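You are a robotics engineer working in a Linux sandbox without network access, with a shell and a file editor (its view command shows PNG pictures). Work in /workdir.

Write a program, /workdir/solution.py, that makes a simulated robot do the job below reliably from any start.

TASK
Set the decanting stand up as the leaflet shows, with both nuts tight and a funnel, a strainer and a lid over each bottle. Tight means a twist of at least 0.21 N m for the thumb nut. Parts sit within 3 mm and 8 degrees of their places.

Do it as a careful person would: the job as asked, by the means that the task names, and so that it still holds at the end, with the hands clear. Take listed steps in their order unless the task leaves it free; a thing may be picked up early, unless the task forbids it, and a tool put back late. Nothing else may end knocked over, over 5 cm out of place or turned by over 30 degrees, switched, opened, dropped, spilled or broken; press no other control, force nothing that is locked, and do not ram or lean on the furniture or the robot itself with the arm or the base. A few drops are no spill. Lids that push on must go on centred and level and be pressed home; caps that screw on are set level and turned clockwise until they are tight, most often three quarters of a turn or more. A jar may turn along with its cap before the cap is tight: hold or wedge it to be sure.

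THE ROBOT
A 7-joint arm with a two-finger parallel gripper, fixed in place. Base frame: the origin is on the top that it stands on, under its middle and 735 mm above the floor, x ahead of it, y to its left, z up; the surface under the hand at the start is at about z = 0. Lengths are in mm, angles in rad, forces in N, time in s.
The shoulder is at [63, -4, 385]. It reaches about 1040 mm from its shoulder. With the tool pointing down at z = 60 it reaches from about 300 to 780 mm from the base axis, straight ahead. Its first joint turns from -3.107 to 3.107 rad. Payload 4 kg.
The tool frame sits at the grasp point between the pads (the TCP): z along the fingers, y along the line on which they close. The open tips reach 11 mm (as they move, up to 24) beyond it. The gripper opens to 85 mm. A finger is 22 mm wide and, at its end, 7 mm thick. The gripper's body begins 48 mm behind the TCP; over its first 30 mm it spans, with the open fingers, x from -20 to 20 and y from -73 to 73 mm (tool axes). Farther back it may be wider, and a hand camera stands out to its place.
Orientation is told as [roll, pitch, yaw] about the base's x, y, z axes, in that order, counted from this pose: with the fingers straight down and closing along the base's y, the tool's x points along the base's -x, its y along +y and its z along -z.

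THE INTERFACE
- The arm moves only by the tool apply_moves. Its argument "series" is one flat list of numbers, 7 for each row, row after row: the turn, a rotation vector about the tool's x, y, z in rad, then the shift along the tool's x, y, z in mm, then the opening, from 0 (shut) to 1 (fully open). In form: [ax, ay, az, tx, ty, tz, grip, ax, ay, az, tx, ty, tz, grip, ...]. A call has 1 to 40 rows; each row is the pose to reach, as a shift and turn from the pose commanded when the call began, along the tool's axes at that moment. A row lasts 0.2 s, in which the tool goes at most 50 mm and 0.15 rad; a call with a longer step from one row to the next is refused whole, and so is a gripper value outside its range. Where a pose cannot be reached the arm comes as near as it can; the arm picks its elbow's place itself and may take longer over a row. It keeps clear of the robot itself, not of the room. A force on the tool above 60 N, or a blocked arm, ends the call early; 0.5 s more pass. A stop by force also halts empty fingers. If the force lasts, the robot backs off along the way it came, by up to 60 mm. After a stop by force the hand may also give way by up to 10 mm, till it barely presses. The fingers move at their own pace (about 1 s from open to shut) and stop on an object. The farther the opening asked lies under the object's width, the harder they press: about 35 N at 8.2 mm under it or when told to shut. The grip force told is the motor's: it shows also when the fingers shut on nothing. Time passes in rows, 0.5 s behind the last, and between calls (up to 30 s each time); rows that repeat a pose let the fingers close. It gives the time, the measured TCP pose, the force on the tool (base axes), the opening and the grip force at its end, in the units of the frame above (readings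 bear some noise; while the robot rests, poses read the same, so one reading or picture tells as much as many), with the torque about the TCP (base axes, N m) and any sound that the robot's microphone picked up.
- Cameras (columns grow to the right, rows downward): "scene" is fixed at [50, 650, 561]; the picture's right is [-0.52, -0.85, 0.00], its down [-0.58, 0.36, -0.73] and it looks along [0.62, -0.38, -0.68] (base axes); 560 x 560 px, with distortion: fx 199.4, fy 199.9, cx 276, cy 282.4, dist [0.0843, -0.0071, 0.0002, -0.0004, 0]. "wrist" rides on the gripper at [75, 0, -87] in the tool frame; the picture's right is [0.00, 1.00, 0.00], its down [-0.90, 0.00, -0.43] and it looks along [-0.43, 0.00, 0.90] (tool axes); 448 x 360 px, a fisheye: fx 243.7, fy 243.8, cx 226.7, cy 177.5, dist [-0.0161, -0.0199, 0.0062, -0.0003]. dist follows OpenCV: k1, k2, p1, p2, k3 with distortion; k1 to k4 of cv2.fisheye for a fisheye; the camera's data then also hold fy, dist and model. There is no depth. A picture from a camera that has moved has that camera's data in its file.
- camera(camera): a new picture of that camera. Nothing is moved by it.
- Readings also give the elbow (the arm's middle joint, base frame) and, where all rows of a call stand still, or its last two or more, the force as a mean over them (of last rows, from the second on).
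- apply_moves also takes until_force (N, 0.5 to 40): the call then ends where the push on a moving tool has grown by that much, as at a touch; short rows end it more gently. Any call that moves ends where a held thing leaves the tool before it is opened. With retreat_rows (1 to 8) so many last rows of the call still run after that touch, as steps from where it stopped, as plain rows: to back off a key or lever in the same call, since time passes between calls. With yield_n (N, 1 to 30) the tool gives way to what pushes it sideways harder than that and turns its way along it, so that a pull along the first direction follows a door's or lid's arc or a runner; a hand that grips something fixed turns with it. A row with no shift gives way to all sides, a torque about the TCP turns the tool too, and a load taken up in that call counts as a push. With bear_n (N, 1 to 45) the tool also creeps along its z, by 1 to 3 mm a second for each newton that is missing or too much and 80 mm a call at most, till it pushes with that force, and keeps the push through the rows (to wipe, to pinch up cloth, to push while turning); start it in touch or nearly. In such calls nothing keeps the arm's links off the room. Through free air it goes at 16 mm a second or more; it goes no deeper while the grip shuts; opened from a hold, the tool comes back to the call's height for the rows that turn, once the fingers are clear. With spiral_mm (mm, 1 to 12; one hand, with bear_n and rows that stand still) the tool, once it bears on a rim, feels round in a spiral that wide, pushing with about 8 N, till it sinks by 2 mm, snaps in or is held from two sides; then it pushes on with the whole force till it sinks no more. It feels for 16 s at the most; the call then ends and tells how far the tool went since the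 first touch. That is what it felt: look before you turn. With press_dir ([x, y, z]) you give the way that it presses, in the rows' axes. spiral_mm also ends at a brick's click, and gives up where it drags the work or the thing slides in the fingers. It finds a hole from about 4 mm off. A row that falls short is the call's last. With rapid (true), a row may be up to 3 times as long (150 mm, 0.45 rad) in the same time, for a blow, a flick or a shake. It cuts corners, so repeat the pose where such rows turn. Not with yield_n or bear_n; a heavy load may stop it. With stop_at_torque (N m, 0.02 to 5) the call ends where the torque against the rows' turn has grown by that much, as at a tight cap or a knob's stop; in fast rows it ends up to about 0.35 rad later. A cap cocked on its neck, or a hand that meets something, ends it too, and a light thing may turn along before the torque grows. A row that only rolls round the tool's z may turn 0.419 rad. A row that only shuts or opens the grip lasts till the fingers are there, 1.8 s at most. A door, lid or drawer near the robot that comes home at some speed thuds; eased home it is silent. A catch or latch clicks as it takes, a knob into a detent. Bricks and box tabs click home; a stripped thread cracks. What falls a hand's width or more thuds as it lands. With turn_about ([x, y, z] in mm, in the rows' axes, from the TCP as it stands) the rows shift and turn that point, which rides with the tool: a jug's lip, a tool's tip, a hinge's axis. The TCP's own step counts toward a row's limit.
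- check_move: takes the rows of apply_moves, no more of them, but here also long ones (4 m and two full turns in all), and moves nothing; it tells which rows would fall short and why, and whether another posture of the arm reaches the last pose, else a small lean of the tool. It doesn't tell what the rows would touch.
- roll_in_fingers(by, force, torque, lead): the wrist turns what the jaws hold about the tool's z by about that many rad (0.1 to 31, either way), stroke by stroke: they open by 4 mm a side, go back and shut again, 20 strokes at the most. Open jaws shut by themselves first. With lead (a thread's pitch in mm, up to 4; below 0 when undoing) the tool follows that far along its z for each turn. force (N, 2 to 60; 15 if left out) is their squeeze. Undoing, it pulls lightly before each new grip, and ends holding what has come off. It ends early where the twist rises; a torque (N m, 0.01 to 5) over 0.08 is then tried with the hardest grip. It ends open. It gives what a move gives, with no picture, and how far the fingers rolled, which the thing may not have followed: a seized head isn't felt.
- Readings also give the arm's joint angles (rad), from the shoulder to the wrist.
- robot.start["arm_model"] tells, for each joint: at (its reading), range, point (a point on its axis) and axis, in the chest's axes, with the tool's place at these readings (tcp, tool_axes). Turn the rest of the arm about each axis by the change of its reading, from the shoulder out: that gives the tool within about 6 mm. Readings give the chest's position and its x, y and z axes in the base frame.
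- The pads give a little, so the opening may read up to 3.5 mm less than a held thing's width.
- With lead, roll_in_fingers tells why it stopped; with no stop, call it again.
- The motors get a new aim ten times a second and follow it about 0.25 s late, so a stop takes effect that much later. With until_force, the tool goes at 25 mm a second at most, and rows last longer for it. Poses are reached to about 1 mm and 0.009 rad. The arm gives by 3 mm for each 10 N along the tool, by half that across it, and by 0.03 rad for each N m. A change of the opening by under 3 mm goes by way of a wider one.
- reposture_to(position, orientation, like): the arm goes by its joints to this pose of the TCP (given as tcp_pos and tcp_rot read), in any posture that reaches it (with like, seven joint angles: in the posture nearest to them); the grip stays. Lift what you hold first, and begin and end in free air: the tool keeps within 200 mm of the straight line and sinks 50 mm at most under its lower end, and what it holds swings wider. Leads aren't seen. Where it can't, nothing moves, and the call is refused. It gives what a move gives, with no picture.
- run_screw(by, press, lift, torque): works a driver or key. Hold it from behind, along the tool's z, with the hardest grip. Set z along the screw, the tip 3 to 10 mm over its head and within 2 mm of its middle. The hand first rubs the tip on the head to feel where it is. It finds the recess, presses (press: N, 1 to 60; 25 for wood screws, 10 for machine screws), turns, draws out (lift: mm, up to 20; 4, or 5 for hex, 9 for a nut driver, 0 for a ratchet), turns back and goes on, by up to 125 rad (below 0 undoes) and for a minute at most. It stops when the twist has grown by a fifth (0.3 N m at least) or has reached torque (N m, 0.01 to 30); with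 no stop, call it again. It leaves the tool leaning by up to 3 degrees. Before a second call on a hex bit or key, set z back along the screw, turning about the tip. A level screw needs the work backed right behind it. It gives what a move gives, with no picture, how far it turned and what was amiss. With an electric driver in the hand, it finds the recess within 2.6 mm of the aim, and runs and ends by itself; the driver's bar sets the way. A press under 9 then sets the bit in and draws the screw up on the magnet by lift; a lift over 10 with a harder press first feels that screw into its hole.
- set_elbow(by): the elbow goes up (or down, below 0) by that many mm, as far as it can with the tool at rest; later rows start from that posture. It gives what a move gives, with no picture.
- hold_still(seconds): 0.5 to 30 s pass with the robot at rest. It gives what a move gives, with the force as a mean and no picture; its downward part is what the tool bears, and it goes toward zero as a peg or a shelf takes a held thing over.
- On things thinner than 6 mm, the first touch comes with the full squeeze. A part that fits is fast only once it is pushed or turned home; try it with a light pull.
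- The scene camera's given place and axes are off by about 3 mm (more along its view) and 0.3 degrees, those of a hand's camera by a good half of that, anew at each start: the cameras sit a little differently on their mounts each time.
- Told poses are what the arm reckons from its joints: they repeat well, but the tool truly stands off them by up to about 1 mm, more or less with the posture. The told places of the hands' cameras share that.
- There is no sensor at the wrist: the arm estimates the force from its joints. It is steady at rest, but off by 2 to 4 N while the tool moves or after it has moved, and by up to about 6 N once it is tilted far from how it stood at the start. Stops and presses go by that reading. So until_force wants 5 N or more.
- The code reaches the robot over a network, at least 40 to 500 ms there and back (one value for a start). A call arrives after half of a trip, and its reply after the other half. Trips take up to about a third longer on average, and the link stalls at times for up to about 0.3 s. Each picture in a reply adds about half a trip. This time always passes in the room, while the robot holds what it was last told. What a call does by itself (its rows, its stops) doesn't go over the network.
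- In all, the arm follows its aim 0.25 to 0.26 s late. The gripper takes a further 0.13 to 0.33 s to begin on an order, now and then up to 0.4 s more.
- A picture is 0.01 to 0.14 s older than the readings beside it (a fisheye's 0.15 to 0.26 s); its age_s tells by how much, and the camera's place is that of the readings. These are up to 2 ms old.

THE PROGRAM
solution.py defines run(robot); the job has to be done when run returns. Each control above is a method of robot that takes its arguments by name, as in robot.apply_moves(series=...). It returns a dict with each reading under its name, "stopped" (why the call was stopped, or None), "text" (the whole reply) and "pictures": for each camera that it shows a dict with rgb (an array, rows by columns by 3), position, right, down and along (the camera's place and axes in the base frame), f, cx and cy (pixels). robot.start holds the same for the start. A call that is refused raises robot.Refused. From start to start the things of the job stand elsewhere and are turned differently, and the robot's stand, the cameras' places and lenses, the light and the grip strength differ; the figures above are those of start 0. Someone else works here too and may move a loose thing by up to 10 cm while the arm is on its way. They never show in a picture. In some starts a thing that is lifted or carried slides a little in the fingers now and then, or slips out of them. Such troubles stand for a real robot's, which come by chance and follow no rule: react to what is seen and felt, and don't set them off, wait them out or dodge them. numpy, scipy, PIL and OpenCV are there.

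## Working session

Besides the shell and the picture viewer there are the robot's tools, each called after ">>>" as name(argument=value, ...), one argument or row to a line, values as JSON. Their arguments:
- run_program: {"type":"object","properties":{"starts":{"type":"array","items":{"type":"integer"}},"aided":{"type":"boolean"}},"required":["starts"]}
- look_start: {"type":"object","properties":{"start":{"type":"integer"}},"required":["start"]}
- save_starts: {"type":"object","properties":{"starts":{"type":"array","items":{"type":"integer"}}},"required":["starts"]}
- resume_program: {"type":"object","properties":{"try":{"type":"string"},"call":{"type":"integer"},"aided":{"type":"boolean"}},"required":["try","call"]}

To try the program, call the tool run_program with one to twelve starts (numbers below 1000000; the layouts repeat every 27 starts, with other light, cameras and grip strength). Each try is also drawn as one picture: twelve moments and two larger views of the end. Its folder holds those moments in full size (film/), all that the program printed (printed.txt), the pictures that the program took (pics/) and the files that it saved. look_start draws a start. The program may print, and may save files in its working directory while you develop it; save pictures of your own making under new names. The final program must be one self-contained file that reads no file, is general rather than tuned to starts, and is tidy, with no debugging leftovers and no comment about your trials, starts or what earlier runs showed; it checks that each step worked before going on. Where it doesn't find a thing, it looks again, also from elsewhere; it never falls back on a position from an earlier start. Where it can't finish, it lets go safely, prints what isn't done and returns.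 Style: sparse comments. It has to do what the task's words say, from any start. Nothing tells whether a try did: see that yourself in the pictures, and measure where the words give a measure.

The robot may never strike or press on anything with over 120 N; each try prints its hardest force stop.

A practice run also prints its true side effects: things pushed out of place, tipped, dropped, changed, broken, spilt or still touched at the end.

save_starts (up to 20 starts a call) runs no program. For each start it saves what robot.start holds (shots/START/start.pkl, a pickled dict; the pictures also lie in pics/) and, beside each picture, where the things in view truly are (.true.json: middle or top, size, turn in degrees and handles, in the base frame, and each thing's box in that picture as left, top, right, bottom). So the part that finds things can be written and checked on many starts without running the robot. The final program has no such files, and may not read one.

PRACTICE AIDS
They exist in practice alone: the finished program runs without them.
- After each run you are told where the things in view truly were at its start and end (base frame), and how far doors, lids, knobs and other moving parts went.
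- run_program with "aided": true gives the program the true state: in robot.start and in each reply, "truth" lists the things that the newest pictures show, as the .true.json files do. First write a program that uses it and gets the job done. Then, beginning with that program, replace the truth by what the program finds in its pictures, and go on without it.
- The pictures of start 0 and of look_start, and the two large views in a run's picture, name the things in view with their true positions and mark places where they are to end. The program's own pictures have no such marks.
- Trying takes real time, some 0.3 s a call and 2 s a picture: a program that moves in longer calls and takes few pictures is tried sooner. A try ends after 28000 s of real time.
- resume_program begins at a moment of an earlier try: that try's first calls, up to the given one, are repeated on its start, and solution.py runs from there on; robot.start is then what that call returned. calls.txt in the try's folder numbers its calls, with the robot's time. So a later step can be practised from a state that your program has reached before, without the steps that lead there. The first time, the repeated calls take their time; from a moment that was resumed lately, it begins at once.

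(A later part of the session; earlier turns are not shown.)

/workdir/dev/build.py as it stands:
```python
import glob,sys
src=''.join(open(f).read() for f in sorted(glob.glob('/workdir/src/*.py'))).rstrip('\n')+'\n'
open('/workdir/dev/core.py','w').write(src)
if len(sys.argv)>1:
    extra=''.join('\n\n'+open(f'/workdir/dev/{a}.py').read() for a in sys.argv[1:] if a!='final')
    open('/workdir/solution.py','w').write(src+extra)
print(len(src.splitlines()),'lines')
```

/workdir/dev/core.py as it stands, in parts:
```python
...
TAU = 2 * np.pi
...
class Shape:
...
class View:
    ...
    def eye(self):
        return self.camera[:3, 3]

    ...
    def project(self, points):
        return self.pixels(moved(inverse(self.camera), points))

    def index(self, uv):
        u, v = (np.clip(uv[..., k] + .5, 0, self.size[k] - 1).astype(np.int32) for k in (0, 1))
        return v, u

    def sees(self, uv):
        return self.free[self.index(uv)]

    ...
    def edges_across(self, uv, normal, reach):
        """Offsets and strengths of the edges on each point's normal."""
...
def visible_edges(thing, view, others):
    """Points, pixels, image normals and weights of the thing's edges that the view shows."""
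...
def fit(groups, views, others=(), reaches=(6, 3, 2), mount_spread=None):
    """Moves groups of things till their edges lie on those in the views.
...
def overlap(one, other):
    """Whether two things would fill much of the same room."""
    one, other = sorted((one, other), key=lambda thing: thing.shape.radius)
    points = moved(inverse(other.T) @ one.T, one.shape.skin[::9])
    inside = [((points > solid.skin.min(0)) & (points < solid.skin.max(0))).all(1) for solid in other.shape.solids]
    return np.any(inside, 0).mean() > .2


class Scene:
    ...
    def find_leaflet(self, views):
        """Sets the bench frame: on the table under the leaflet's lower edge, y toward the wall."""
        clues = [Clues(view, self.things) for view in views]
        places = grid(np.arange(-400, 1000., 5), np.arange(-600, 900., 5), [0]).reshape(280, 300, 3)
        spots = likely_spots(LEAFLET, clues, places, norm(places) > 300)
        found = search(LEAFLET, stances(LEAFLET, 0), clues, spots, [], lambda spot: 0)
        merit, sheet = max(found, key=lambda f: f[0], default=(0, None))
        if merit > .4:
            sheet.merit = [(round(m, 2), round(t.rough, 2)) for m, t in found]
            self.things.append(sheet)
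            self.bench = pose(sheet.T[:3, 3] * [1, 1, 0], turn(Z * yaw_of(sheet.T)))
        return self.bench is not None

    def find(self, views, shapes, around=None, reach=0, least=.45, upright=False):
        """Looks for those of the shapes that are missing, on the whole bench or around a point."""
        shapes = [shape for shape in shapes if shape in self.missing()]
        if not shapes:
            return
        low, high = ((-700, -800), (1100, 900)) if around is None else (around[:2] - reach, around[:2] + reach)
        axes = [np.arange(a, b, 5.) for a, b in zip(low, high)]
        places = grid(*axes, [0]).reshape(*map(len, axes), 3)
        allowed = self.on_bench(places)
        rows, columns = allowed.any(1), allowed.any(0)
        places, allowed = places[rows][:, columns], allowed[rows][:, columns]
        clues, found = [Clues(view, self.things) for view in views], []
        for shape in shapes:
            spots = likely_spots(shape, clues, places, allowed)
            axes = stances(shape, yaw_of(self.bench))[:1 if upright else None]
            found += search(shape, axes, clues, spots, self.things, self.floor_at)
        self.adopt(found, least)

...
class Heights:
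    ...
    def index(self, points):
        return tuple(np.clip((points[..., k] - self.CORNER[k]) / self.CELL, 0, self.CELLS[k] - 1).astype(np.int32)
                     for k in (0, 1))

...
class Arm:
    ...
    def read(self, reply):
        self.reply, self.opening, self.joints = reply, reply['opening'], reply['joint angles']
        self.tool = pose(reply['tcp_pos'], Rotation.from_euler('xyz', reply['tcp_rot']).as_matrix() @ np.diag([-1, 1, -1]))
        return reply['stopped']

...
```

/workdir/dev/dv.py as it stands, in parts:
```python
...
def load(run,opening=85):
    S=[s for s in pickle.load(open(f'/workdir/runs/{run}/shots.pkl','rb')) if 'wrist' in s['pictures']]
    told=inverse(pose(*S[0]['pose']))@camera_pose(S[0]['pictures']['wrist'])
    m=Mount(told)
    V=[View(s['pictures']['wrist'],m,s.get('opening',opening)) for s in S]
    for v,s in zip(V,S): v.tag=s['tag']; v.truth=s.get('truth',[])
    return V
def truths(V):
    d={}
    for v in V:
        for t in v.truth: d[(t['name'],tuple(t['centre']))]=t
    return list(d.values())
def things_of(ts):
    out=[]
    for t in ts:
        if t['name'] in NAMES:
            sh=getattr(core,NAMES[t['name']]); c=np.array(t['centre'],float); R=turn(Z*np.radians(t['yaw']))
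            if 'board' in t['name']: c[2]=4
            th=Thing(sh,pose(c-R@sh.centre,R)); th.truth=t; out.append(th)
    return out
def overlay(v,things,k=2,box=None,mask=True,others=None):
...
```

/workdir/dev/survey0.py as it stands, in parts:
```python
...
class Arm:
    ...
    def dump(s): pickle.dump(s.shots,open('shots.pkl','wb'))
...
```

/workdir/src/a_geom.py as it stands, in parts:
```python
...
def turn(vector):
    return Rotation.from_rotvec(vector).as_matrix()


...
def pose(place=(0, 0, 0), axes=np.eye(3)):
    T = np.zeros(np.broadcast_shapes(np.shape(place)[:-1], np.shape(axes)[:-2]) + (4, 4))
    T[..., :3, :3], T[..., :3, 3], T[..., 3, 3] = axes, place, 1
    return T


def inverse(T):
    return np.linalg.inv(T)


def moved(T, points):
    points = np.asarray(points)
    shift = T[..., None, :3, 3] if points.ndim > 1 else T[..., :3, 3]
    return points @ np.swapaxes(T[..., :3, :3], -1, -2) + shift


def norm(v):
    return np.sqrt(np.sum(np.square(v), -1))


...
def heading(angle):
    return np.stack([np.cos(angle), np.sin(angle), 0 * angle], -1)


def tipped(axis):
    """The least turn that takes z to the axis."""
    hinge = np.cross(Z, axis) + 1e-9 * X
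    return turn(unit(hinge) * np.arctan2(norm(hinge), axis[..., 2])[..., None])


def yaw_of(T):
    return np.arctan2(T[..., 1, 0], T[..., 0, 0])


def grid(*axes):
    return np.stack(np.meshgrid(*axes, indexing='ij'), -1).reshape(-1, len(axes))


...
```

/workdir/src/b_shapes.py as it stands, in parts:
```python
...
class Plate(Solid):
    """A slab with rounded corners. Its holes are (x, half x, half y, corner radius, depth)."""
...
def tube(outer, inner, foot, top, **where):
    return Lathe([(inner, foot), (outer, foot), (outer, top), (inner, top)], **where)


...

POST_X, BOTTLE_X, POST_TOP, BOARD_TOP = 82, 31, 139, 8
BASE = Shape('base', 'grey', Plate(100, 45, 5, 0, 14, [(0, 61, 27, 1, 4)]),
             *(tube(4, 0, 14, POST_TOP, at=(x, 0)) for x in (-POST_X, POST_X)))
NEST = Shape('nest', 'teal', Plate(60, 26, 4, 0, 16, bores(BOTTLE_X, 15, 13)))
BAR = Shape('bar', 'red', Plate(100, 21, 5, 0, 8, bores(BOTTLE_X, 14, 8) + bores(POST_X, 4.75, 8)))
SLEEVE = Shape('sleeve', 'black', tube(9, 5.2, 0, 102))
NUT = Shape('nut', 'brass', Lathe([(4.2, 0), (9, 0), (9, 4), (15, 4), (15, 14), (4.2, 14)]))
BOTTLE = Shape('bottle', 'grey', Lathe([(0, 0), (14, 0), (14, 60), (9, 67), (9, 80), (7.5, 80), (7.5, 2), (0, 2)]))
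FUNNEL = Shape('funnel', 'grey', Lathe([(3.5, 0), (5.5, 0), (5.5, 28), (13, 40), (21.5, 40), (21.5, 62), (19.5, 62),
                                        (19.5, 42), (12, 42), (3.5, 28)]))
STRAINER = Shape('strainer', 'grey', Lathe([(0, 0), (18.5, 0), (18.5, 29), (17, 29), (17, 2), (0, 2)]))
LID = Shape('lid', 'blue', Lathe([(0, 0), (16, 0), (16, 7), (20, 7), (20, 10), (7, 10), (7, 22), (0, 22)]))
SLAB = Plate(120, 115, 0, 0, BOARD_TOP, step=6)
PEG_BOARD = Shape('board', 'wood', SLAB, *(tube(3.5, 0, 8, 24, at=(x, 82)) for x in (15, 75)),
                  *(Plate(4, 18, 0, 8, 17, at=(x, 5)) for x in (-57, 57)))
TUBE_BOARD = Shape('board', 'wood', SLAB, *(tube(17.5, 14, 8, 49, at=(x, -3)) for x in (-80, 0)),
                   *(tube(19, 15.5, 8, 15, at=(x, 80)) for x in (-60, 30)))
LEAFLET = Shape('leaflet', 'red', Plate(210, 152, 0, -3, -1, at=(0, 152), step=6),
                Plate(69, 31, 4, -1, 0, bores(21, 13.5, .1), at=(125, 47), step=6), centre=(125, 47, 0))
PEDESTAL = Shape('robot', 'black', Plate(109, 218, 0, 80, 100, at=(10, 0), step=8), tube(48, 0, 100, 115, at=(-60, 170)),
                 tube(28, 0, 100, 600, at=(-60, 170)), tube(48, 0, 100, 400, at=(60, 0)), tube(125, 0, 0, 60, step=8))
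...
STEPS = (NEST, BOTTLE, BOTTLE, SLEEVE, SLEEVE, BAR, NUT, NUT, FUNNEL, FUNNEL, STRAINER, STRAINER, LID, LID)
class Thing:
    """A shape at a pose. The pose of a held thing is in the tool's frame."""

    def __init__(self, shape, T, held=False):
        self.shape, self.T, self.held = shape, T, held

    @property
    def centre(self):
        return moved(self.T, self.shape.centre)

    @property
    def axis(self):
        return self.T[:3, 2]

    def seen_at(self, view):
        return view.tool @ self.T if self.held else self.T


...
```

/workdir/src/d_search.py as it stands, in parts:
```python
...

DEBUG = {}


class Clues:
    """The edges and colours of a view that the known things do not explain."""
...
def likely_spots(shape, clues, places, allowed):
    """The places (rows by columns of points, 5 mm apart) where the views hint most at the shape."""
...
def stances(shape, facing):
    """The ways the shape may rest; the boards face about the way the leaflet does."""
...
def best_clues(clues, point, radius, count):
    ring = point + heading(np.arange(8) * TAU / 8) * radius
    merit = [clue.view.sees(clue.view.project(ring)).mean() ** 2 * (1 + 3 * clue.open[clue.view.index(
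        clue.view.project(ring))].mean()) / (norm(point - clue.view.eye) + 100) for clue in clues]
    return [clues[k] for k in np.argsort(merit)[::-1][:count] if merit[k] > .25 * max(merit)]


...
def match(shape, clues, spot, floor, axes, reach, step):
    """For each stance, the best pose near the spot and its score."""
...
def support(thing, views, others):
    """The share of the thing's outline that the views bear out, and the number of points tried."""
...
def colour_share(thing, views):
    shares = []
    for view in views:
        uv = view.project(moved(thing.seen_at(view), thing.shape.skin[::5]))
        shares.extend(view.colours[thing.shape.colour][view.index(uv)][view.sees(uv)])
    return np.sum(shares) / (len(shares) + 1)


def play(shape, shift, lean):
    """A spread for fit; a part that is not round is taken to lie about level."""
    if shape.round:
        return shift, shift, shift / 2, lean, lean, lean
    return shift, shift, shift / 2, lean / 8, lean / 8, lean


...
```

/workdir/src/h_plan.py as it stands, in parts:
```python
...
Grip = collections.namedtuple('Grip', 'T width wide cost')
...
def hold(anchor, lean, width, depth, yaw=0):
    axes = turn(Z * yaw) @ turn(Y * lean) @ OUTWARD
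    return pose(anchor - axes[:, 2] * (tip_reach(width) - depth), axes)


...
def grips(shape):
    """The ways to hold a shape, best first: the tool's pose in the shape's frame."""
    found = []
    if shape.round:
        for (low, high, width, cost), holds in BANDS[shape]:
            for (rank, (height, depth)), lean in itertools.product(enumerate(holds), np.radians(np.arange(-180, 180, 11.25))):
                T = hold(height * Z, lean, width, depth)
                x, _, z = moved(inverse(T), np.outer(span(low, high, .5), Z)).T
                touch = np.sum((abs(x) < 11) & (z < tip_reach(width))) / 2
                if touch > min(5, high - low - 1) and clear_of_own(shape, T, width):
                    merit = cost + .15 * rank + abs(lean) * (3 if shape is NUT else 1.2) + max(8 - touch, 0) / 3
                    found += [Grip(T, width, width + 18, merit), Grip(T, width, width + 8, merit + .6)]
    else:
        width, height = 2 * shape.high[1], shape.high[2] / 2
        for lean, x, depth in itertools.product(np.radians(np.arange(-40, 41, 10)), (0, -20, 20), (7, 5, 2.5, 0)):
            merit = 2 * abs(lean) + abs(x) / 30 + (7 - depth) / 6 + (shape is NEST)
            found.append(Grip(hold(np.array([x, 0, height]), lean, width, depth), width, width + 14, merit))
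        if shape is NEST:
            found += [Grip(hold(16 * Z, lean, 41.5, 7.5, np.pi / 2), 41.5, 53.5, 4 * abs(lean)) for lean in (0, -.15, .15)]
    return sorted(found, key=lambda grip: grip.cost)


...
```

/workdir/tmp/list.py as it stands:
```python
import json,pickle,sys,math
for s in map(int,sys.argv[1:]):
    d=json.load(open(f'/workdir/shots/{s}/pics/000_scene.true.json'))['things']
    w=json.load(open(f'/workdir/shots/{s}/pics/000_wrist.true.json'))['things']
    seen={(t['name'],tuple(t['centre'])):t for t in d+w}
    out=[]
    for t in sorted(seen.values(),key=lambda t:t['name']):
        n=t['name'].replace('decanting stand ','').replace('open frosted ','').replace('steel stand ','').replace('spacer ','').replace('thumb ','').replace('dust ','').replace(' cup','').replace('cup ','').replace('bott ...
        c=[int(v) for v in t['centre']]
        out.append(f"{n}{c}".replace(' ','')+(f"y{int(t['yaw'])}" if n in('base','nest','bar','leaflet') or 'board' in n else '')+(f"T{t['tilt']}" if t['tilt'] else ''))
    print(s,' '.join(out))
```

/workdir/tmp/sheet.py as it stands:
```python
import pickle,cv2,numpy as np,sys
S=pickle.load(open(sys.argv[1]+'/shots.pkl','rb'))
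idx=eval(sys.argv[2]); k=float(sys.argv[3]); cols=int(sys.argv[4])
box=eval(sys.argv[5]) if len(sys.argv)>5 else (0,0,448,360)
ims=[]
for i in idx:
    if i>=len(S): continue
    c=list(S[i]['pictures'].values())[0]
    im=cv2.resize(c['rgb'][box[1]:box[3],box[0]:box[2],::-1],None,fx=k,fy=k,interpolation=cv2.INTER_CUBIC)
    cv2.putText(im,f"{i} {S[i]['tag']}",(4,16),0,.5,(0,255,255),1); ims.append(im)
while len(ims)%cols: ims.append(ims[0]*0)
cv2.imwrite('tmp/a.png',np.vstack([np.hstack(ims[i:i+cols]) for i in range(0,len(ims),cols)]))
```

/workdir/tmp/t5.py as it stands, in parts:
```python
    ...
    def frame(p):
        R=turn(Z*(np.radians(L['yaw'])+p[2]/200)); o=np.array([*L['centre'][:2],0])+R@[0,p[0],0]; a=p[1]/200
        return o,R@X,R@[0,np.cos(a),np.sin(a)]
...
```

```bash
cd /workdir; python3 tmp/sheet.py runs/008_start4 '[3,4,8,9,13,14,15,16]' 2.4 4 '(145,110,305,280)'; cp tmp/a.png tmp/b.png;  python3 tmp/sheet.py runs/006_start4 '[1,2,6,7,16,17,26,27,31,32]' 1.9 5 '(145,90,305,280)'; python3 -c "
import cv2,numpy as np
a,b=cv2.imread('tmp/b.png'),cv2.imread('tmp/a.png'); w=min(a.shape[1],b.shape[1]); cv2.imwrite('tmp/a.png',np.vstack([a[:,:w],b[:,:w]]))"
```

```text
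(no output)
```

View /workdir/tmp/a.png

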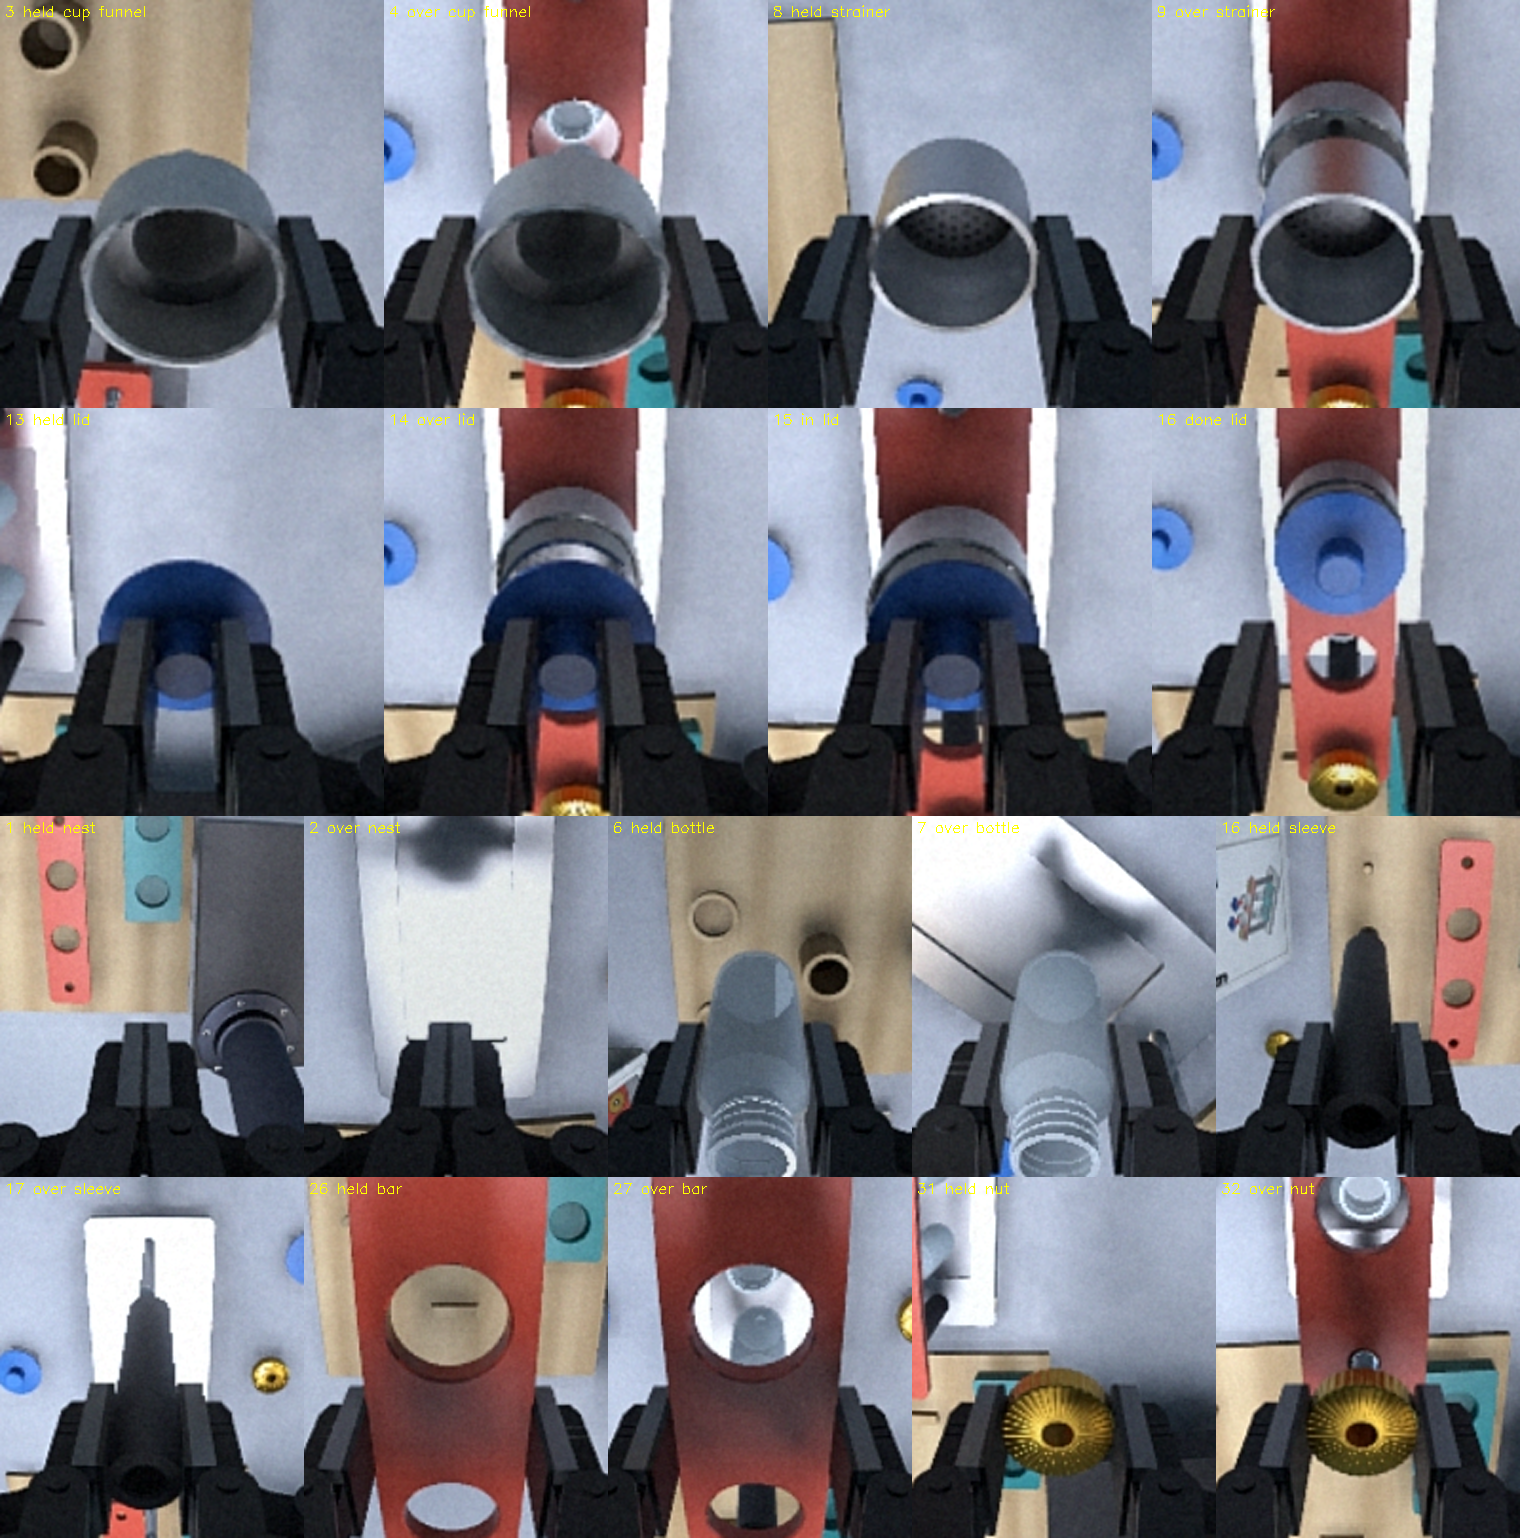

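```bash
cd /workdir; for s in $(seq 0 26); do python3 tmp/list.py $s | tr ' ' '\n' | grep -E '^[0-9]+$|T[0-9]|^nest|^bar|^base' | tr '\n' ' '; echo; done
```

```text
0 nest[199,157,16]y-45 bar[226,247,21]y-45 base[422,105,70]y-44 
1 nest[130,252,16]y0 bar[85,335,21]y0 base[327,310,70]y-4 nut[214,438,8]T11 
2 nest[306,131,8]y35 lid[469,278,17]T33 bar[60,289,21]y-13 base[340,330,70]y0 strainer[605,460,19]T16 
3 nest[270,86,16]y-45 bar[297,177,21]y-45 base[465,-9,70]y-48 
4 nest[80,252,16]y0 bar[35,335,21]y0 base[284,297,70]y-3 
5 nest[222,175,8]y-29 bar[2,268,21]y-11 bottle[384,338,26]T71 base[276,315,70]y5 
6 nest[-92,383,16]y101 bar[-15,285,21]y0 bottle[586,436,14]T90 base[263,297,70]y113 
7 nest[141,260,16]y1 lid[718,451,18]T35 bar[95,343,21]y1 base[340,313,70]y0 
8 nest[350,145,8]y4 funnel[602,369,26]T61 bar[82,257,21]y-9 base[337,275,70]y3 
9 nest[-115,512,8]y82 bar[35,285,21]y0 bottle[385,359,14]T90 base[275,287,70]y-2 strainer[639,395,19]T19 
10 nest[199,86,16]y-45 funnel[406,-207,17]T75 bar[226,177,21]y-45 base[356,-24,70]y47 
11 nest[205,206,8]y37 bar[-15,304,21]y-1 base[234,359,70]y-170 
12 nest[180,202,16]y0 bar[135,285,21]y0 bottle[798,304,14]T90 base[375,300,70]y0 strainer[772,174,20]T22 
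13 nest[141,232,16]y-44 funnel[546,4,23]T68 lid[454,82,15]T20 bar[165,323,21]y-44 base[347,144,70]y-162 
14 nest[180,202,16]y0 lid[787,420,15]T19 bar[135,285,21]y0 base[392,296,70]y-3 nut[15,397,12]T43 
15 nest[290,160,8]y114 bar[135,335,21]y0 bottle[811,411,14]T90 base[400,154,70]y-87 
16 nest[220,252,16]y5 lid[825,422,16]T22 bar[168,331,21]y5 base[452,247,70]y-77 
17 nest[108,450,15]y55T7 bar[185,335,21]y0 bottle[539,332,14]T90 base[431,221,70]y-130 nut[314,429,8]T11 
18 nest[159,144,8]y77 bar[64,342,21]y2 base[337,328,70]y2 
19 nest[434,202,8]y13 lid[683,376,20]T3 bar[110,286,21]y3 bottle[628,390,22]T90 base[373,334,70]y2 strainer[774,351,20]T22 
20 nest[180,252,16]y0 bar[135,335,21]y0 base[391,258,70]y89 strainer[690,194,19]T16 
21 nest[217,213,8]y102 lid[549,466,15]T18 bar[35,335,21]y0 base[332,249,70]y83 strainer[556,215,21]T26 
22 nest[130,252,16]y0 bar[85,335,21]y0 base[336,313,70]y52 
23 nest[325,64,8]y148 bar[85,285,21]y0 base[340,280,70]y0 strainer[726,196,20]T20 
24 nest[99,260,16]y4 bar[49,340,21]y4 bottle[708,367,14]T90 base[289,206,70]y127 nut[-84,428,12]T45 
25 nest[80,252,16]y0 bar[35,335,21]y0 base[284,311,70]y0 
26 nest[230,152,16]y0 lid[569,118,17]T30 bar[185,235,21]y0 base[423,111,70]y-134 nut[65,349,11]T40 
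```

```bash
cd /workdir; python3 - <<'E'
import re
def sub(f,a,b,n=1):
    s=open(f).read(); assert a in s,(f,a); open(f,'w').write(s.replace(a,b) if n==0 else s.replace(a,b,n))
f='src/b_shapes.py'
sub(f,"[(4.2, 0), (9, 0), (9, 4), (15, 4), (15, 14), (4.2, 14)]","[(4.2, 0), (9, 0), (9, 4.5), (14.9, 4.5), (14.9, 14), (4.2, 14)]")
sub(f,"(14, 60), (9, 67), (9, 80)","(14, 59), (9.1, 66.7), (9.1, 80)")
sub(f,"""[(3.5, 0), (5.5, 0), (5.5, 28), (13, 40), (21.5, 40), (21.5, 62), (19.5, 62),
                                        (19.5, 42), (12, 42), (3.5, 28)]""","""[(3.5, 0), (5, 0), (5, 28), (13, 40), (21.5, 40), (21.5, 62), (19.3, 62),
                                        (19.3, 42), (12, 42), (3.5, 28)]""")
sub(f,"(17, 29), (17, 2), (0, 2)","(16.9, 29), (16.9, 1.5), (0, 1.5)")
sub(f,"tube(9, 5.2, 0, 102)","tube(8.9, 5.2, 0, 102)")
sub(f,'''    """A shape at a pose. The pose of a held thing is in the tool's frame."""

    def __init__(self, shape, T, held=False):
        self.shape, self.T, self.held = shape, T, held
''','''    """A shape at a pose. The pose of a held thing is in the tool's frame; a fitted one has a home on the base."""

    def __init__(self, shape, T, held=False, home=None):
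        self.shape, self.T, self.held, self.home = shape, T, held, home
''')
sub(f,'''    def seen_at(self''','''    @property
    def tilt(self):
        return np.arccos(min(self.T[2, 2], 1))

    def seen_at(self''')
f='src/d_search.py'
sub(f,"DEBUG = {}\n\n\n","")
s=open(f).read()
s=s[:s.index('def play(')]+'''def play(shift, rise, lean, twist=.1):
    """A spread for fit."""
    return shift, shift, rise, lean, lean, twist


def polish(thing, views, known):
    """Fits a guess to the views and tells how well they bear it out: (rank, share, thing)."""
    shape, level = thing.shape, thing.tilt < .02
    lean = .02 if shape is LEAFLET else .004 if level else .15
    fit([([thing], play(4, 1.2 if level else 2.5, lean, .15))], views, known, (5, 3, 2))
    share, tried = support(thing, views, known)
    share *= 1 if shape is LEAFLET else min(1, colour_share(thing, views) / .3)
    return (share - .25 + .05 * level) * tried ** .7, share, thing


def search(shape, axes, clues, spots, known, floor_at):
    """The best fit of the shape at each promising spot, as (rank, share, thing)."""
    rough = []
    reach, step = (15, 3) if shape.round else (35, 5)
    for spot in spots:
        chosen = best_clues(clues, np.array([*spot, 25]), min(shape.radius, 100), 4)
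        if chosen:
            poses, scores = match(shape, chosen, spot, floor_at(spot), axes, reach, step)
            order = [k for k in np.argsort(-scores)[:3] if scores[k] > .85 * scores.max()]
            if shape.round and 0 not in order and scores[0] > .6 * scores.max():
                order.append(0)
            rough.append((scores.max(), poses[order], [clue.view for clue in chosen]))
    results = []
    for score, poses, views in sorted(rough, key=lambda r: -r[0])[:4]:
        if score > .09:
            things = [Thing(shape, T) for T in poses]
            for thing in things:
                if shape.round and thing.tilt < .02:
                    thing.T[2, 3] = BOARD_TOP * round(floor_at(thing.centre) / BOARD_TOP)
            results.append(max((polish(thing, views, known) for thing in things), key=lambda f: f[0]))
    return results
'''
open(f,'w').write(s)
E
cat > src/e_scene.py <<'E'

# ---------------------------------------------------------------- what is where

def overlap(one, other):
    """Whether two things would fill much of the same room."""
    one, other = sorted((one, other), key=lambda thing: thing.shape.radius)
    points = moved(inverse(other.T) @ one.T, one.shape.skin[::9])
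    inside = [((points > solid.skin.min(0)) & (points < solid.skin.max(0))).all(1) for solid in other.shape.solids]
    return np.any(inside, 0).mean() > .2


class Scene:
    def __init__(self):
        self.things = [Thing(PEDESTAL, pose())]
        self.bench = None
        self.last_seen = {}

    def all(self, *shapes):
        return [thing for thing in self.things if thing.shape in shapes]

    def loose(self, *shapes):
        return [thing for thing in self.all(*shapes) if thing.home is None and not thing.held]

    def stand(self):
        return self.all(BASE) + [thing for thing in self.things if thing.home is not None]

    def missing(self):
        wanted = [TUBE_BOARD, PEG_BOARD, BASE, *STEPS]
        for thing in self.things:
            if thing.shape in wanted:
                wanted.remove(thing.shape)
        return wanted

    def lose(self, thing, place=None):
        self.things.remove(thing)
        self.last_seen[thing.shape] = thing.centre if place is None else place

    def floor_at(self, spot):
        ring = np.array([*spot[:2], 0]) + 12 * heading(np.arange(8) * TAU / 8)
        return BOARD_TOP * sum((abs(moved(inverse(board.T), ring)[:, :2]) < SLAB.high[:2]).all(1).mean()
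                               for board in self.all(PEG_BOARD, TUBE_BOARD))

    def on_bench(self, places):
        x, y, _ = np.moveaxis(moved(inverse(self.bench), places), -1, 0)
        behind_leaflet = (abs(x) < 210) & (y > 0)
        under_robot = (abs(places[..., :2] - [10, 0]) < [105, 205]).all(-1)
        return (x > -560) & (x < 610) & (y > -540) & (y < 195) & ~behind_leaflet & ~under_robot

    def find_leaflet(self, views):
        """Sets the bench frame: on the table under the leaflet's lower edge, y toward the wall."""
        clues = [Clues(view, self.things) for view in views]
        places = grid(np.arange(-400, 1000., 5), np.arange(-600, 900., 5), [0]).reshape(280, 300, 3)
        spots = likely_spots(LEAFLET, clues, places, norm(places) > 300)
        found = search(LEAFLET, stances(LEAFLET, 0), clues, spots, [], lambda spot: 0)
        _, share, sheet = max(found, key=lambda f: f[1], default=(0, 0, None))
        if share > .4:
            self.things.append(sheet)
            self.bench = pose(sheet.T[:3, 3] * [1, 1, 0], turn(Z * yaw_of(sheet.T)))
        return self.bench is not None

    def candidates(self, views, shapes, around=None, reach=0, upright=False):
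        low, high = ((-700, -800), (1100, 900)) if around is None else (around[:2] - reach, around[:2] + reach)
        axes = [np.arange(a, b, 5.) for a, b in zip(low, high)]
        places = grid(*axes, [0]).reshape(*map(len, axes), 3)
        allowed = self.on_bench(places)
        if not (shapes and allowed.any()):
            return []
        rows, columns = allowed.any(1), allowed.any(0)
        places, allowed = places[rows][:, columns], allowed[rows][:, columns]
        clues, found = [Clues(view, self.things) for view in views], []
        for shape in shapes:
            spots = likely_spots(shape, clues, places, allowed)
            axes = stances(shape, yaw_of(self.bench))[:1 if upright else None]
            found += search(shape, axes, clues, spots, self.things, self.floor_at)
        return found

    def adopt(self, found, least):
        for _, share, thing in sorted(found, key=lambda f: -f[1]):
            rivals = [other for other in self.things if other.shape is not LEAFLET and not other.held
                      and (other.shape.colour == 'wood') == (thing.shape.colour == 'wood')]
            if share > least and thing.shape in self.missing() and self.on_bench(thing.centre):
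                if not any(overlap(thing, other) for other in rivals):
                    self.things.append(thing)

    def find(self, views, shapes=None, least=.45, **where):
        """Looks for those of the shapes that are missing, on the whole bench or around a point."""
        shapes = [shape for shape in dict.fromkeys(self.missing()) if shapes is None or shape in shapes]
        self.adopt(self.candidates(views, shapes, **where), least)

    def calibrate(self, views):
        groups = [([thing], play(3, .4, .004, .03)) for thing in self.all(TUBE_BOARD, BASE, *STEPS) if thing.tilt < .05]
        for thing in self.all(TUBE_BOARD, BASE):
            thing.T[2, 3] = 0
        fit(groups, views, self.things, (5, 3, 2), (2, 2, 2, .004, .004, .004))

    def survey(self, views):
        self.find(views, (TUBE_BOARD, PEG_BOARD), least=.35)
        self.find(views, (BAR, NEST, LID, NUT), least=.35)
        self.calibrate(views)
        self.find(views, (SLEEVE, FUNNEL, BOTTLE, STRAINER), least=.55, upright=True)
        self.find(views, (BASE,))
        self.find(views, least=.5)
        self.find(views, least=.4)

    def review(self, views, place):
        """Forgets the loose things near a place that are not where they were, and looks for what is missing."""
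        for thing in self.loose(*STEPS):
            if norm((thing.centre - place)[:2]) < 170:
                trial = Thing(thing.shape, thing.T)
                others = [other for other in self.things if other is not thing]
                fit([([trial], play(2, 1, .03, .03))], views, others, (4, 2))
                share, tried = support(trial, views, others)
                if share < .25 and tried > 50:
                    self.lose(thing)
        self.find(views, around=place, reach=200)

    def measure(self, part, views):
        """Finds a loose part anew in close views. Returns whether it is still there."""
        self.things.remove(part)
        clues = [Clues(view, self.things) for view in views]
        axes = stances(part.shape, yaw_of(part.T))
        found = search(part.shape, axes, clues, [part.centre[:2]], self.things, self.floor_at)
        found.append(polish(Thing(part.shape, part.T), views, self.things))
        if not part.shape.round:
            found.append(polish(Thing(part.shape, found[0][2].T @ pose(axes=turn(.03 * Y))), views, self.things))
        _, share, best = max(found, key=lambda f: f[0])
        self.things.append(part)
        if share < .33:
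            self.lose(part)
            return False
        part.T = best.T
        return True

    def track_stand(self, views, spread=2):
        """Fits the base with all that is on it. Returns how well the views bear that out."""
        stand = self.stand()
        fit([(stand, play(spread, .3, .001, spread / 100))], views, self.things, (2 + 2 * spread, 3, 2))
        shares, tried = np.array([support(thing, views, self.things) for thing in stand]).T
        return shares @ tried / (tried.sum() + 1)

E
python3 - <<'E'
def sub(f,a,b,n=1):
    s=open(f).read(); assert a in s,(f,a); open(f,'w').write(s.replace(a,b) if n==0 else s.replace(a,b,n))
f='/workdir/src/h_plan.py'
sub(f,"""            merit = 2 * abs(lean) + abs(x) / 30 + (7 - depth) / 6 + (shape is NEST)
""","""            merit = 1 + 2 * abs(lean) + abs(x) / 30 + (7 - depth) / 6
""")
sub(f,"""        if shape is NEST:
            found += [Grip(hold(16 * Z, lean, 41.5, 7.5, np.pi / 2), 41.5, 53.5, 4 * abs(lean)) for lean in (0, -.15, .15)]
""","""        web, depth = (41.5, 7.5) if shape is NEST else (44.5, 10)
        for lean in (0, -.15, .15):
            found.append(Grip(hold(shape.high[2] * Z, lean, web, depth, np.pi / 2), web, 54, 4 * abs(lean)))
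""")
E
python3 dev/build.py; cat > tmp/t10.py <<'E'
import sys,glob; sys.path.insert(0,'/workdir/dev')
from dv import *
runs=sys.argv[1:] or sorted(r.split('/')[-1] for r in glob.glob('runs/009*')+glob.glob('runs/010*'))
oa=Scene.adopt
def adopt(s,found,least):
    for f in found: f[2].merit=f[1]
    oa(s,found,least)
Scene.adopt=adopt
for r in runs:
    V=load(r); ts=truths(V); st=r.split('start')[1]
    for f in ('scene','wrist'): ts+=json.load(open(f"shots/{st}/pics/000_{f}.true.json"))['things']
    S=Scene(); t0=time.time(); ok=S.find_leaflet(V[:3]); t1=time.time()
    if not ok: print(r,'NO LEAFLET'); continue
    S.survey(V); t2=time.time()
    T=things_of(ts); out=[]; low=1
    for t in S.things[2:]:
        m=min([u for u in T if u.shape is t.shape],key=lambda u:norm(u.centre-t.centre),default=None)
        if m is None: continue
        e=norm((m.centre-t.centre)[:2]); tl=np.degrees(t.tilt); ez=t.centre[2]-m.centre[2]
        bad=e>(4 if not m.truth['tilt'] else 14) or abs(tl-m.truth['tilt'])>7 or (abs(ez)>2 and not m.truth['tilt'])
        if bad or t.merit<.5: out.append(f"{t.shape.name}:{t.merit:.2f}"+(f"!!e{e:.0f} z{ez:.0f} tilt{tl:.0f}/{m.truth['tilt']}@{t.centre.round()}" if bad else ''))
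    print(r,f'{t1-t0:.0f}s {t2-t1:.0f}s',V[0].mount.T[:3,3]-V[0].mount.told[:3,3],'MISSING' if S.missing() else '',[s.name for s in S.missing()],' '.join(out),flush=True)
    pickle.dump([(t.shape.name if t.shape.colour!='wood' else ('peg_board' if t.shape is PEG_BOARD else 'tube_board'),t.T) for t in S.things],open(f'tmp/det_{r}.pkl','wb'))
    if len(runs)==1: sheet([overlay(V[i],S.things,1.4) for i in range(min(12,len(V)))],3)
E
cat tmp/all10.sh; bash tmp/all10.sh
```

```text
1092 lines
cd /workdir; python3 dev/build.py; export OPENBLAS_NUM_THREADS=1; (python3 tmp/t10.py $(cd runs; ls -d 009* 010_start1[24]) > tmp/o1.txt 2>&1 &  python3 tmp/t10.py $(cd runs; ls -d 010_start{17,19,2,21,24,26,7,9}) > tmp/o2.txt 2>&1; wait); cat tmp/o1.txt tmp/o2.txt
1092 lines
009_start10 2s 27s [ 1.11  1.47 -1.46]  [] board:0.67!!e2 z19 tilt0/0@[ 585. -188.   23.] board:0.51!!e2 z4 tilt0/0@[221. 173.   8.] lid:0.83!!e2 z-2 tilt0/0@[ 626. -227.   17.] nut:0.74!!e1 z-3 tilt0/0@[296. 348.   4.] nut:0.74!!e1 z-2 tilt0/0@[438.  90.   5.] bar:0.73!!e0 z-2 tilt0/0@[226. 177.  19.] strainer:0.64!!e3 z-2 tilt0/0@[ 379. -344.   13.]
009_start13 2s 25s [ 0.61 -3.03 -1.87]  [] board:0.64!!e1 z19 tilt1/0@[514. -45.  23.] board:0.44!!e3 z4 tilt0/0@[165. 321.   8.] nest:0.83!!e1 z-3 tilt0/0@[140. 232.  13.] lid:0.77!!e1 z-3 tilt0/0@[417. -52.  16.] nut:0.70!!e3 z-2 tilt0/0@[ 12. 403.   5.] base:0.69!!e1 z-3 tilt0/0@[348. 144.  67.]
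009_start15 1s 24s [ 1.02  0.48 -0.08]  [] board:0.69!!e2 z20 tilt0/0@[649. 338.  24.] board:0.45!!e1 z7 tilt0/0@[135. 331.  11.]
009_start5 2s 18s [-0.75  0.72 -0.38]  [] board:0.72!!e1 z20 tilt1/0@[545. 331.  24.] board:0.47!!e2 z7 tilt0/0@[ -0. 264.  11.]
009_start6 2s 23s [-1.31  1.44 -0.76]  [] board:0.62!!e1 z19 tilt0/0@[495. 279.  23.] board:0.42!!e3 z7 tilt0/0@[-17. 278.  11.] strainer:0.61!!e1 z-2 tilt0/0@[356.  67.  13.] bottle:0.49 bottle:0.44
009_start8 1s 17s [ 1.24  0.45 -0.93]  [] board:0.63!!e1 z20 tilt0/0@[595. 280.  24.] board:0.47!!e2 z6 tilt0/0@[ 79. 252.  10.] strainer:0.68!!e1 z-2 tilt0/0@[783. 208.  13.] funnel:0.50!!e665 z-7 tilt63/61@[-47. 226.  19.]
010_start12 2s 20s [-0.45  0.46 -0.61]  [] board:0.64!!e1 z19 tilt0/0@[637. 286.  23.] board:0.45!!e2 z6 tilt0/0@[133. 281.  10.] strainer:0.63!!e1 z-3 tilt0/0@[524. 194.  20.] bottle:0.48!!e540 z-14 tilt74/0@[-39. 208.  26.]
010_start14 2s 15s [0.08 2.32 0.49]  [] board:0.69!!e2 z20 tilt0/0@[689. 292.  24.] board:0.47!!e3 z7 tilt0/0@[134. 283.  11.]
010_start17 1s 23s [-0.33  0.43 -0.84]  [] board:0.70!!e2 z19 tilt0/0@[695. 332.  23.] board:0.42!!e5 z5 tilt0/0@[182. 333.   9.] lid:0.81!!e1 z-3 tilt0/0@[660.  46.   8.] strainer:0.69!!e2 z-2 tilt0/0@[669. 269.  21.] base:0.64!!e1 z-2 tilt0/0@[431. 222.  68.]
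010_start19 1s 23s [ 1.1   3.06 -1.42]  [] board:0.62!!e2 z20 tilt0/0@[646. 331.  24.] board:0.44!!e4 z4 tilt0/0@[107. 285.   8.]
010_start2 2s 20s [0.03 1.49 0.35]  [] board:0.68!!e1 z21 tilt0/0@[594. 330.  25.] board:0.49!!e2 z10 tilt0/0@[ 58. 282.  14.] nest:0.80!!e0 z2 tilt0/0@[306. 131.  10.] nut:0.79!!e2 z3 tilt0/0@[-59. 506.  10.] bar:0.75!!e1 z3 tilt0/0@[ 60. 288.  24.] sleeve:0.85!!e1 z2 tilt0/0@[ 92. 359.  61.]
010_start21 2s 27s [-0.68  0.85  1.08]  [] board:0.60!!e1 z21 tilt0/0@[535. 339.  25.] board:0.44!!e1 z9 tilt0/0@[ 34. 330.  13.] bar:0.69!!e0 z2 tilt0/0@[ 35. 335.  23.] strainer:0.64!!e2 z-4 tilt0/0@[568. 366.  19.] funnel:0.63!!e1 z3 tilt0/0@[647. 413.  42.] bottle:0.48
010_start24 2s 17s [-0.82  0.4   0.65]  [] board:0.64!!e1 z20 tilt0/0@[544. 331.  24.] board:0.39!!e4 z7 tilt0/0@[ 45. 337.  11.]
010_start26 1s 15s [ 2.38 -0.78 -1.54]  [] board:0.64!!e2 z20 tilt0/0@[696. 231.  24.] board:0.45!!e2 z6 tilt0/0@[186. 229.  10.] strainer:0.64!!e3 z-2 tilt0/0@[897. 229.  13.] strainer:0.62!!e3 z-2 tilt0/0@[657.  61.  13.]
010_start7 2s 16s [ 1.57  0.32 -1.85]  [] board:0.66!!e1 z19 tilt0/0@[605. 338.  23.] board:0.45!!e1 z4 tilt0/0@[ 94. 337.   8.] nest:0.87!!e2 z-2 tilt0/0@[141. 262.  14.] bar:0.77!!e1 z-2 tilt0/0@[ 95. 344.  19.] lid:0.77!!e1 z-3 tilt0/0@[537. 104.   8.] strainer:0.65!!e3 z-2 tilt0/0@[442. 217.  13.] strainer:0.63!!e3 z-2 tilt0/0@[544. 293.  21.]
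010_start9 2s 16s [ 2.84  0.65 -2.32]  [] board:0.69!!e1 z18 tilt0/0@[548. 270.  22.] board:0.49!!e3 z4 tilt0/0@[ 34. 277.   8.] nest:0.89!!e1 z-3 tilt0/0@[-115.  513.    5.] lid:0.78!!e2 z-3 tilt0/0@[609. 273.  16.] lid:0.78!!e2 z-3 tilt0/0@[525. 165.  16.] bar:0.75!!e1 z-4 tilt0/0@[ 35. 285.  17.] nut:0.75!!e0 z-3 tilt0/0@[-133.  339.    4.] nut:0.71!!e1 z-2 tilt0/0@[ 84. 232.  13.] sleeve:0.84!!e1 z-2 tilt0/0@[ 51. 362.  57.] sleeve:0.83!!e1 z-2 tilt0/0@[111. 362.  57.] strainer:0.70!!e3 z-2 tilt0/0@[728. 185.  13.] base:0.67!!e1 z-3 tilt0/0@[276. 287.  67.]
```

```bash
cd /workdir; python3 - <<'E'
def sub(f,a,b,n=1):
    s=open(f).read(); assert a in s,(f,a); open(f,'w').write(s.replace(a,b) if n==0 else s.replace(a,b,n))
f='/workdir/src/e_scene.py'
sub(f,"""        groups = [([thing], play(3, .4, .004, .03)) for thing in self.all(TUBE_BOARD, BASE, *STEPS) if thing.tilt < .05]
        for thing in self.all(TUBE_BOARD, BASE):
            thing.T[2, 3] = 0
        fit(groups, views, self.things, (5, 3, 2), (2, 2, 2, .004, .004, .004))
""","""        \"\"\"Measures the camera's place on the hand, by the things that stand level at known heights.\"\"\"
        level = [thing for thing in self.all(TUBE_BOARD, BASE, *STEPS) if self.rest(thing)]
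        fit([([thing], play(3, .1, .001, .03)) for thing in level], views, self.things, (5, 3, 2), (2, 2, 3, .004, .004, .004))
""")
sub(f,"""    def on_bench(""","""    def rest(self, thing):
        \"\"\"Sets a thing that stands level down on what bears it.\"\"\"
        on_board = thing.shape.colour != 'wood' and self.floor_at(thing.centre) > BOARD_TOP / 2
        level = on_board * (RIB_TOP if thing.shape is BAR else BOARD_TOP)
        if thing.tilt > .03 or abs(thing.T[2, 3] - level) > 4.5:
            return False
        thing.T = pose([*thing.centre[:2], level], tipped(thing.axis).T @ thing.T[:3, :3])
        return True

    def on_bench(""")
sub(f,"""        part.T = best.T
        return True
""","""        part.T = best.T
        if self.rest(part):
            fit([([part], play(1, .3, .002, .02))], views, self.things, (3, 2))
        return True
""")
sub(f,"""        self.find(views, least=.4)
""","""        self.find(views, least=.4)
        self.calibrate(views)
""")
f='/workdir/src/b_shapes.py'
sub(f,"POST_X, BOTTLE_X, POST_TOP, BOARD_TOP = 82, 31, 139, 8","POST_X, BOTTLE_X, POST_TOP, BOARD_TOP, RIB_TOP = 82, 31, 139, 8, 17")
sub(f,"Plate(4, 18, 0, 8, 17, at","Plate(4, 18, 0, 8, RIB_TOP, at")
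sub('/workdir/tmp/t10.py',"if m is None: continue","if m is None or t.shape.colour=='wood': continue")
E
python3 dev/build.py; cat > tmp/p3.py <<'E'
import sys,glob; sys.path.insert(0,'/workdir/dev')
from dv import *
ims=[]
for r in ('009_start8','010_start12'):
    V=load(r); T=[Thing(getattr(core,n.upper()) if n!='robot' else PEDESTAL,T) for n,T in pickle.load(open(f'tmp/det_{r}.pkl','rb'))]
    t=min(T[2:],key=lambda t:norm(t.centre[:2]-[-45,215]))
    vs=sorted([v for v in V if v.sees(v.project(t.centre))],key=lambda v:norm(v.eye-t.centre))[:3]
    print(support(t,vs,T))
    for v in vs: ims.append(overlay(v,[t,T[0]],2,(t.centre,120),False,T))
sheet(ims,3)
E
python3 tmp/p3.py
```

```text
1103 lines
(np.float64(0.49295993298566737), np.float64(154.3671985176402))
(np.float64(0.4877862667797872), np.float64(91.9718651222499))
```

View /workdir/tmp/a.png

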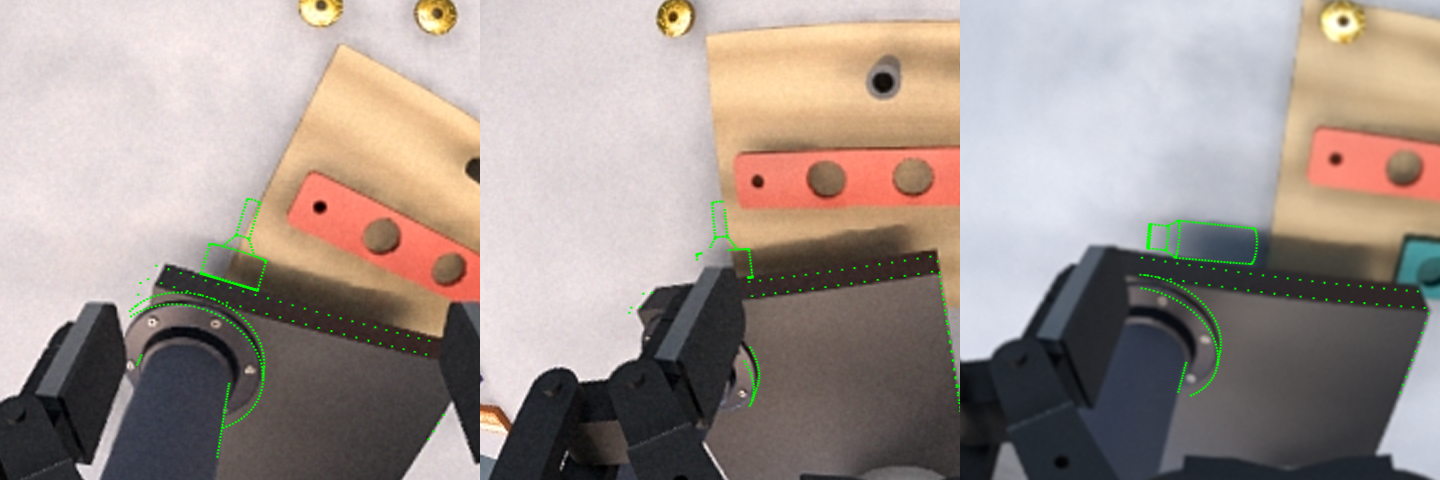

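```bash
cd /workdir; cat > tmp/p4.py <<'E'
import sys,glob; sys.path.insert(0,'/workdir/dev')
from dv import *
ims=[]
for r in ('009_start8','010_start12','009_start5','010_start24'):
    V=load(r); T=[Thing(getattr(core,n.upper()) if n!='robot' else PEDESTAL,T) for n,T in pickle.load(open(f'tmp/det_{r}.pkl','rb'))]
    S=Scene(); S.things=T; S.calibrate(V)
    def mk(p): return Thing(Shape('r','x',Plate((p[1]-p[0])/2,p[2],0,p[3],p[4],at=((p[0]+p[1])/2,0),step=5),tube(p[5],0,p[4],p[6],at=(p[7],p[8])),tube(p[9],0,p[4],400,at=(p[7],p[8]))),pose())
    def score(t):
        s=0
        for v in V[3:]:
            _,uv,nr,w=visible_edges(t,v,[])
            if len(uv):
                o,st=v.edges_across(uv,nr,3); s+=w@(st*np.exp(-.5*(o/1)**2)).max(1)
        return s
    V=[v for v in V if v.eye[0]<330]; V=V[:1]*3+V
    p=np.array([-95,118,218,70,100,42,108,-60,170,28.])
    for rg in (np.arange(-12,12.1,2),np.arange(-3,3.1,1)):
        for k in range(len(p)):
            e=np.eye(len(p))[k]; p=p+e*max(rg,key=lambda d:score(mk(p+e*d)))
    print(r,p,flush=True)
    t=mk(p); v=min(V,key=lambda v:norm(v.eye[:2]-[0,330])); ims.append(overlay(v,[t],1.6,None,False,[]))
sheet(ims,2)
E
OPENBLAS_NUM_THREADS=1 timeout 550 python3 tmp/p4.py
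```

```text
009_start8 [-93. 120. 216.  68. 102.  46. 106. -57. 169.  26.]
010_start12 [-93. 120. 216.  68. 102.  46. 109. -58. 170.  27.]
009_start5 [-90. 120. 216.  68. 101.  45. 103. -56. 169.  26.]
010_start24 [-90. 120. 216.  68. 101.  43. 102. -54. 170.  28.]/workdir/dev/core.py:117: RuntimeWarning: divide by zero encountered in scalar divide
  for rr, zz in (r, z) + np.outer(span(0, 1, 2.5 / norm(run))[:-1], run):
/workdir/dev/core.py:144: RuntimeWarning: invalid value encountered in divide
  share = (r * self.run[:, 0] + z * self.run[:, 1]) / norm(self.run) ** 2
```

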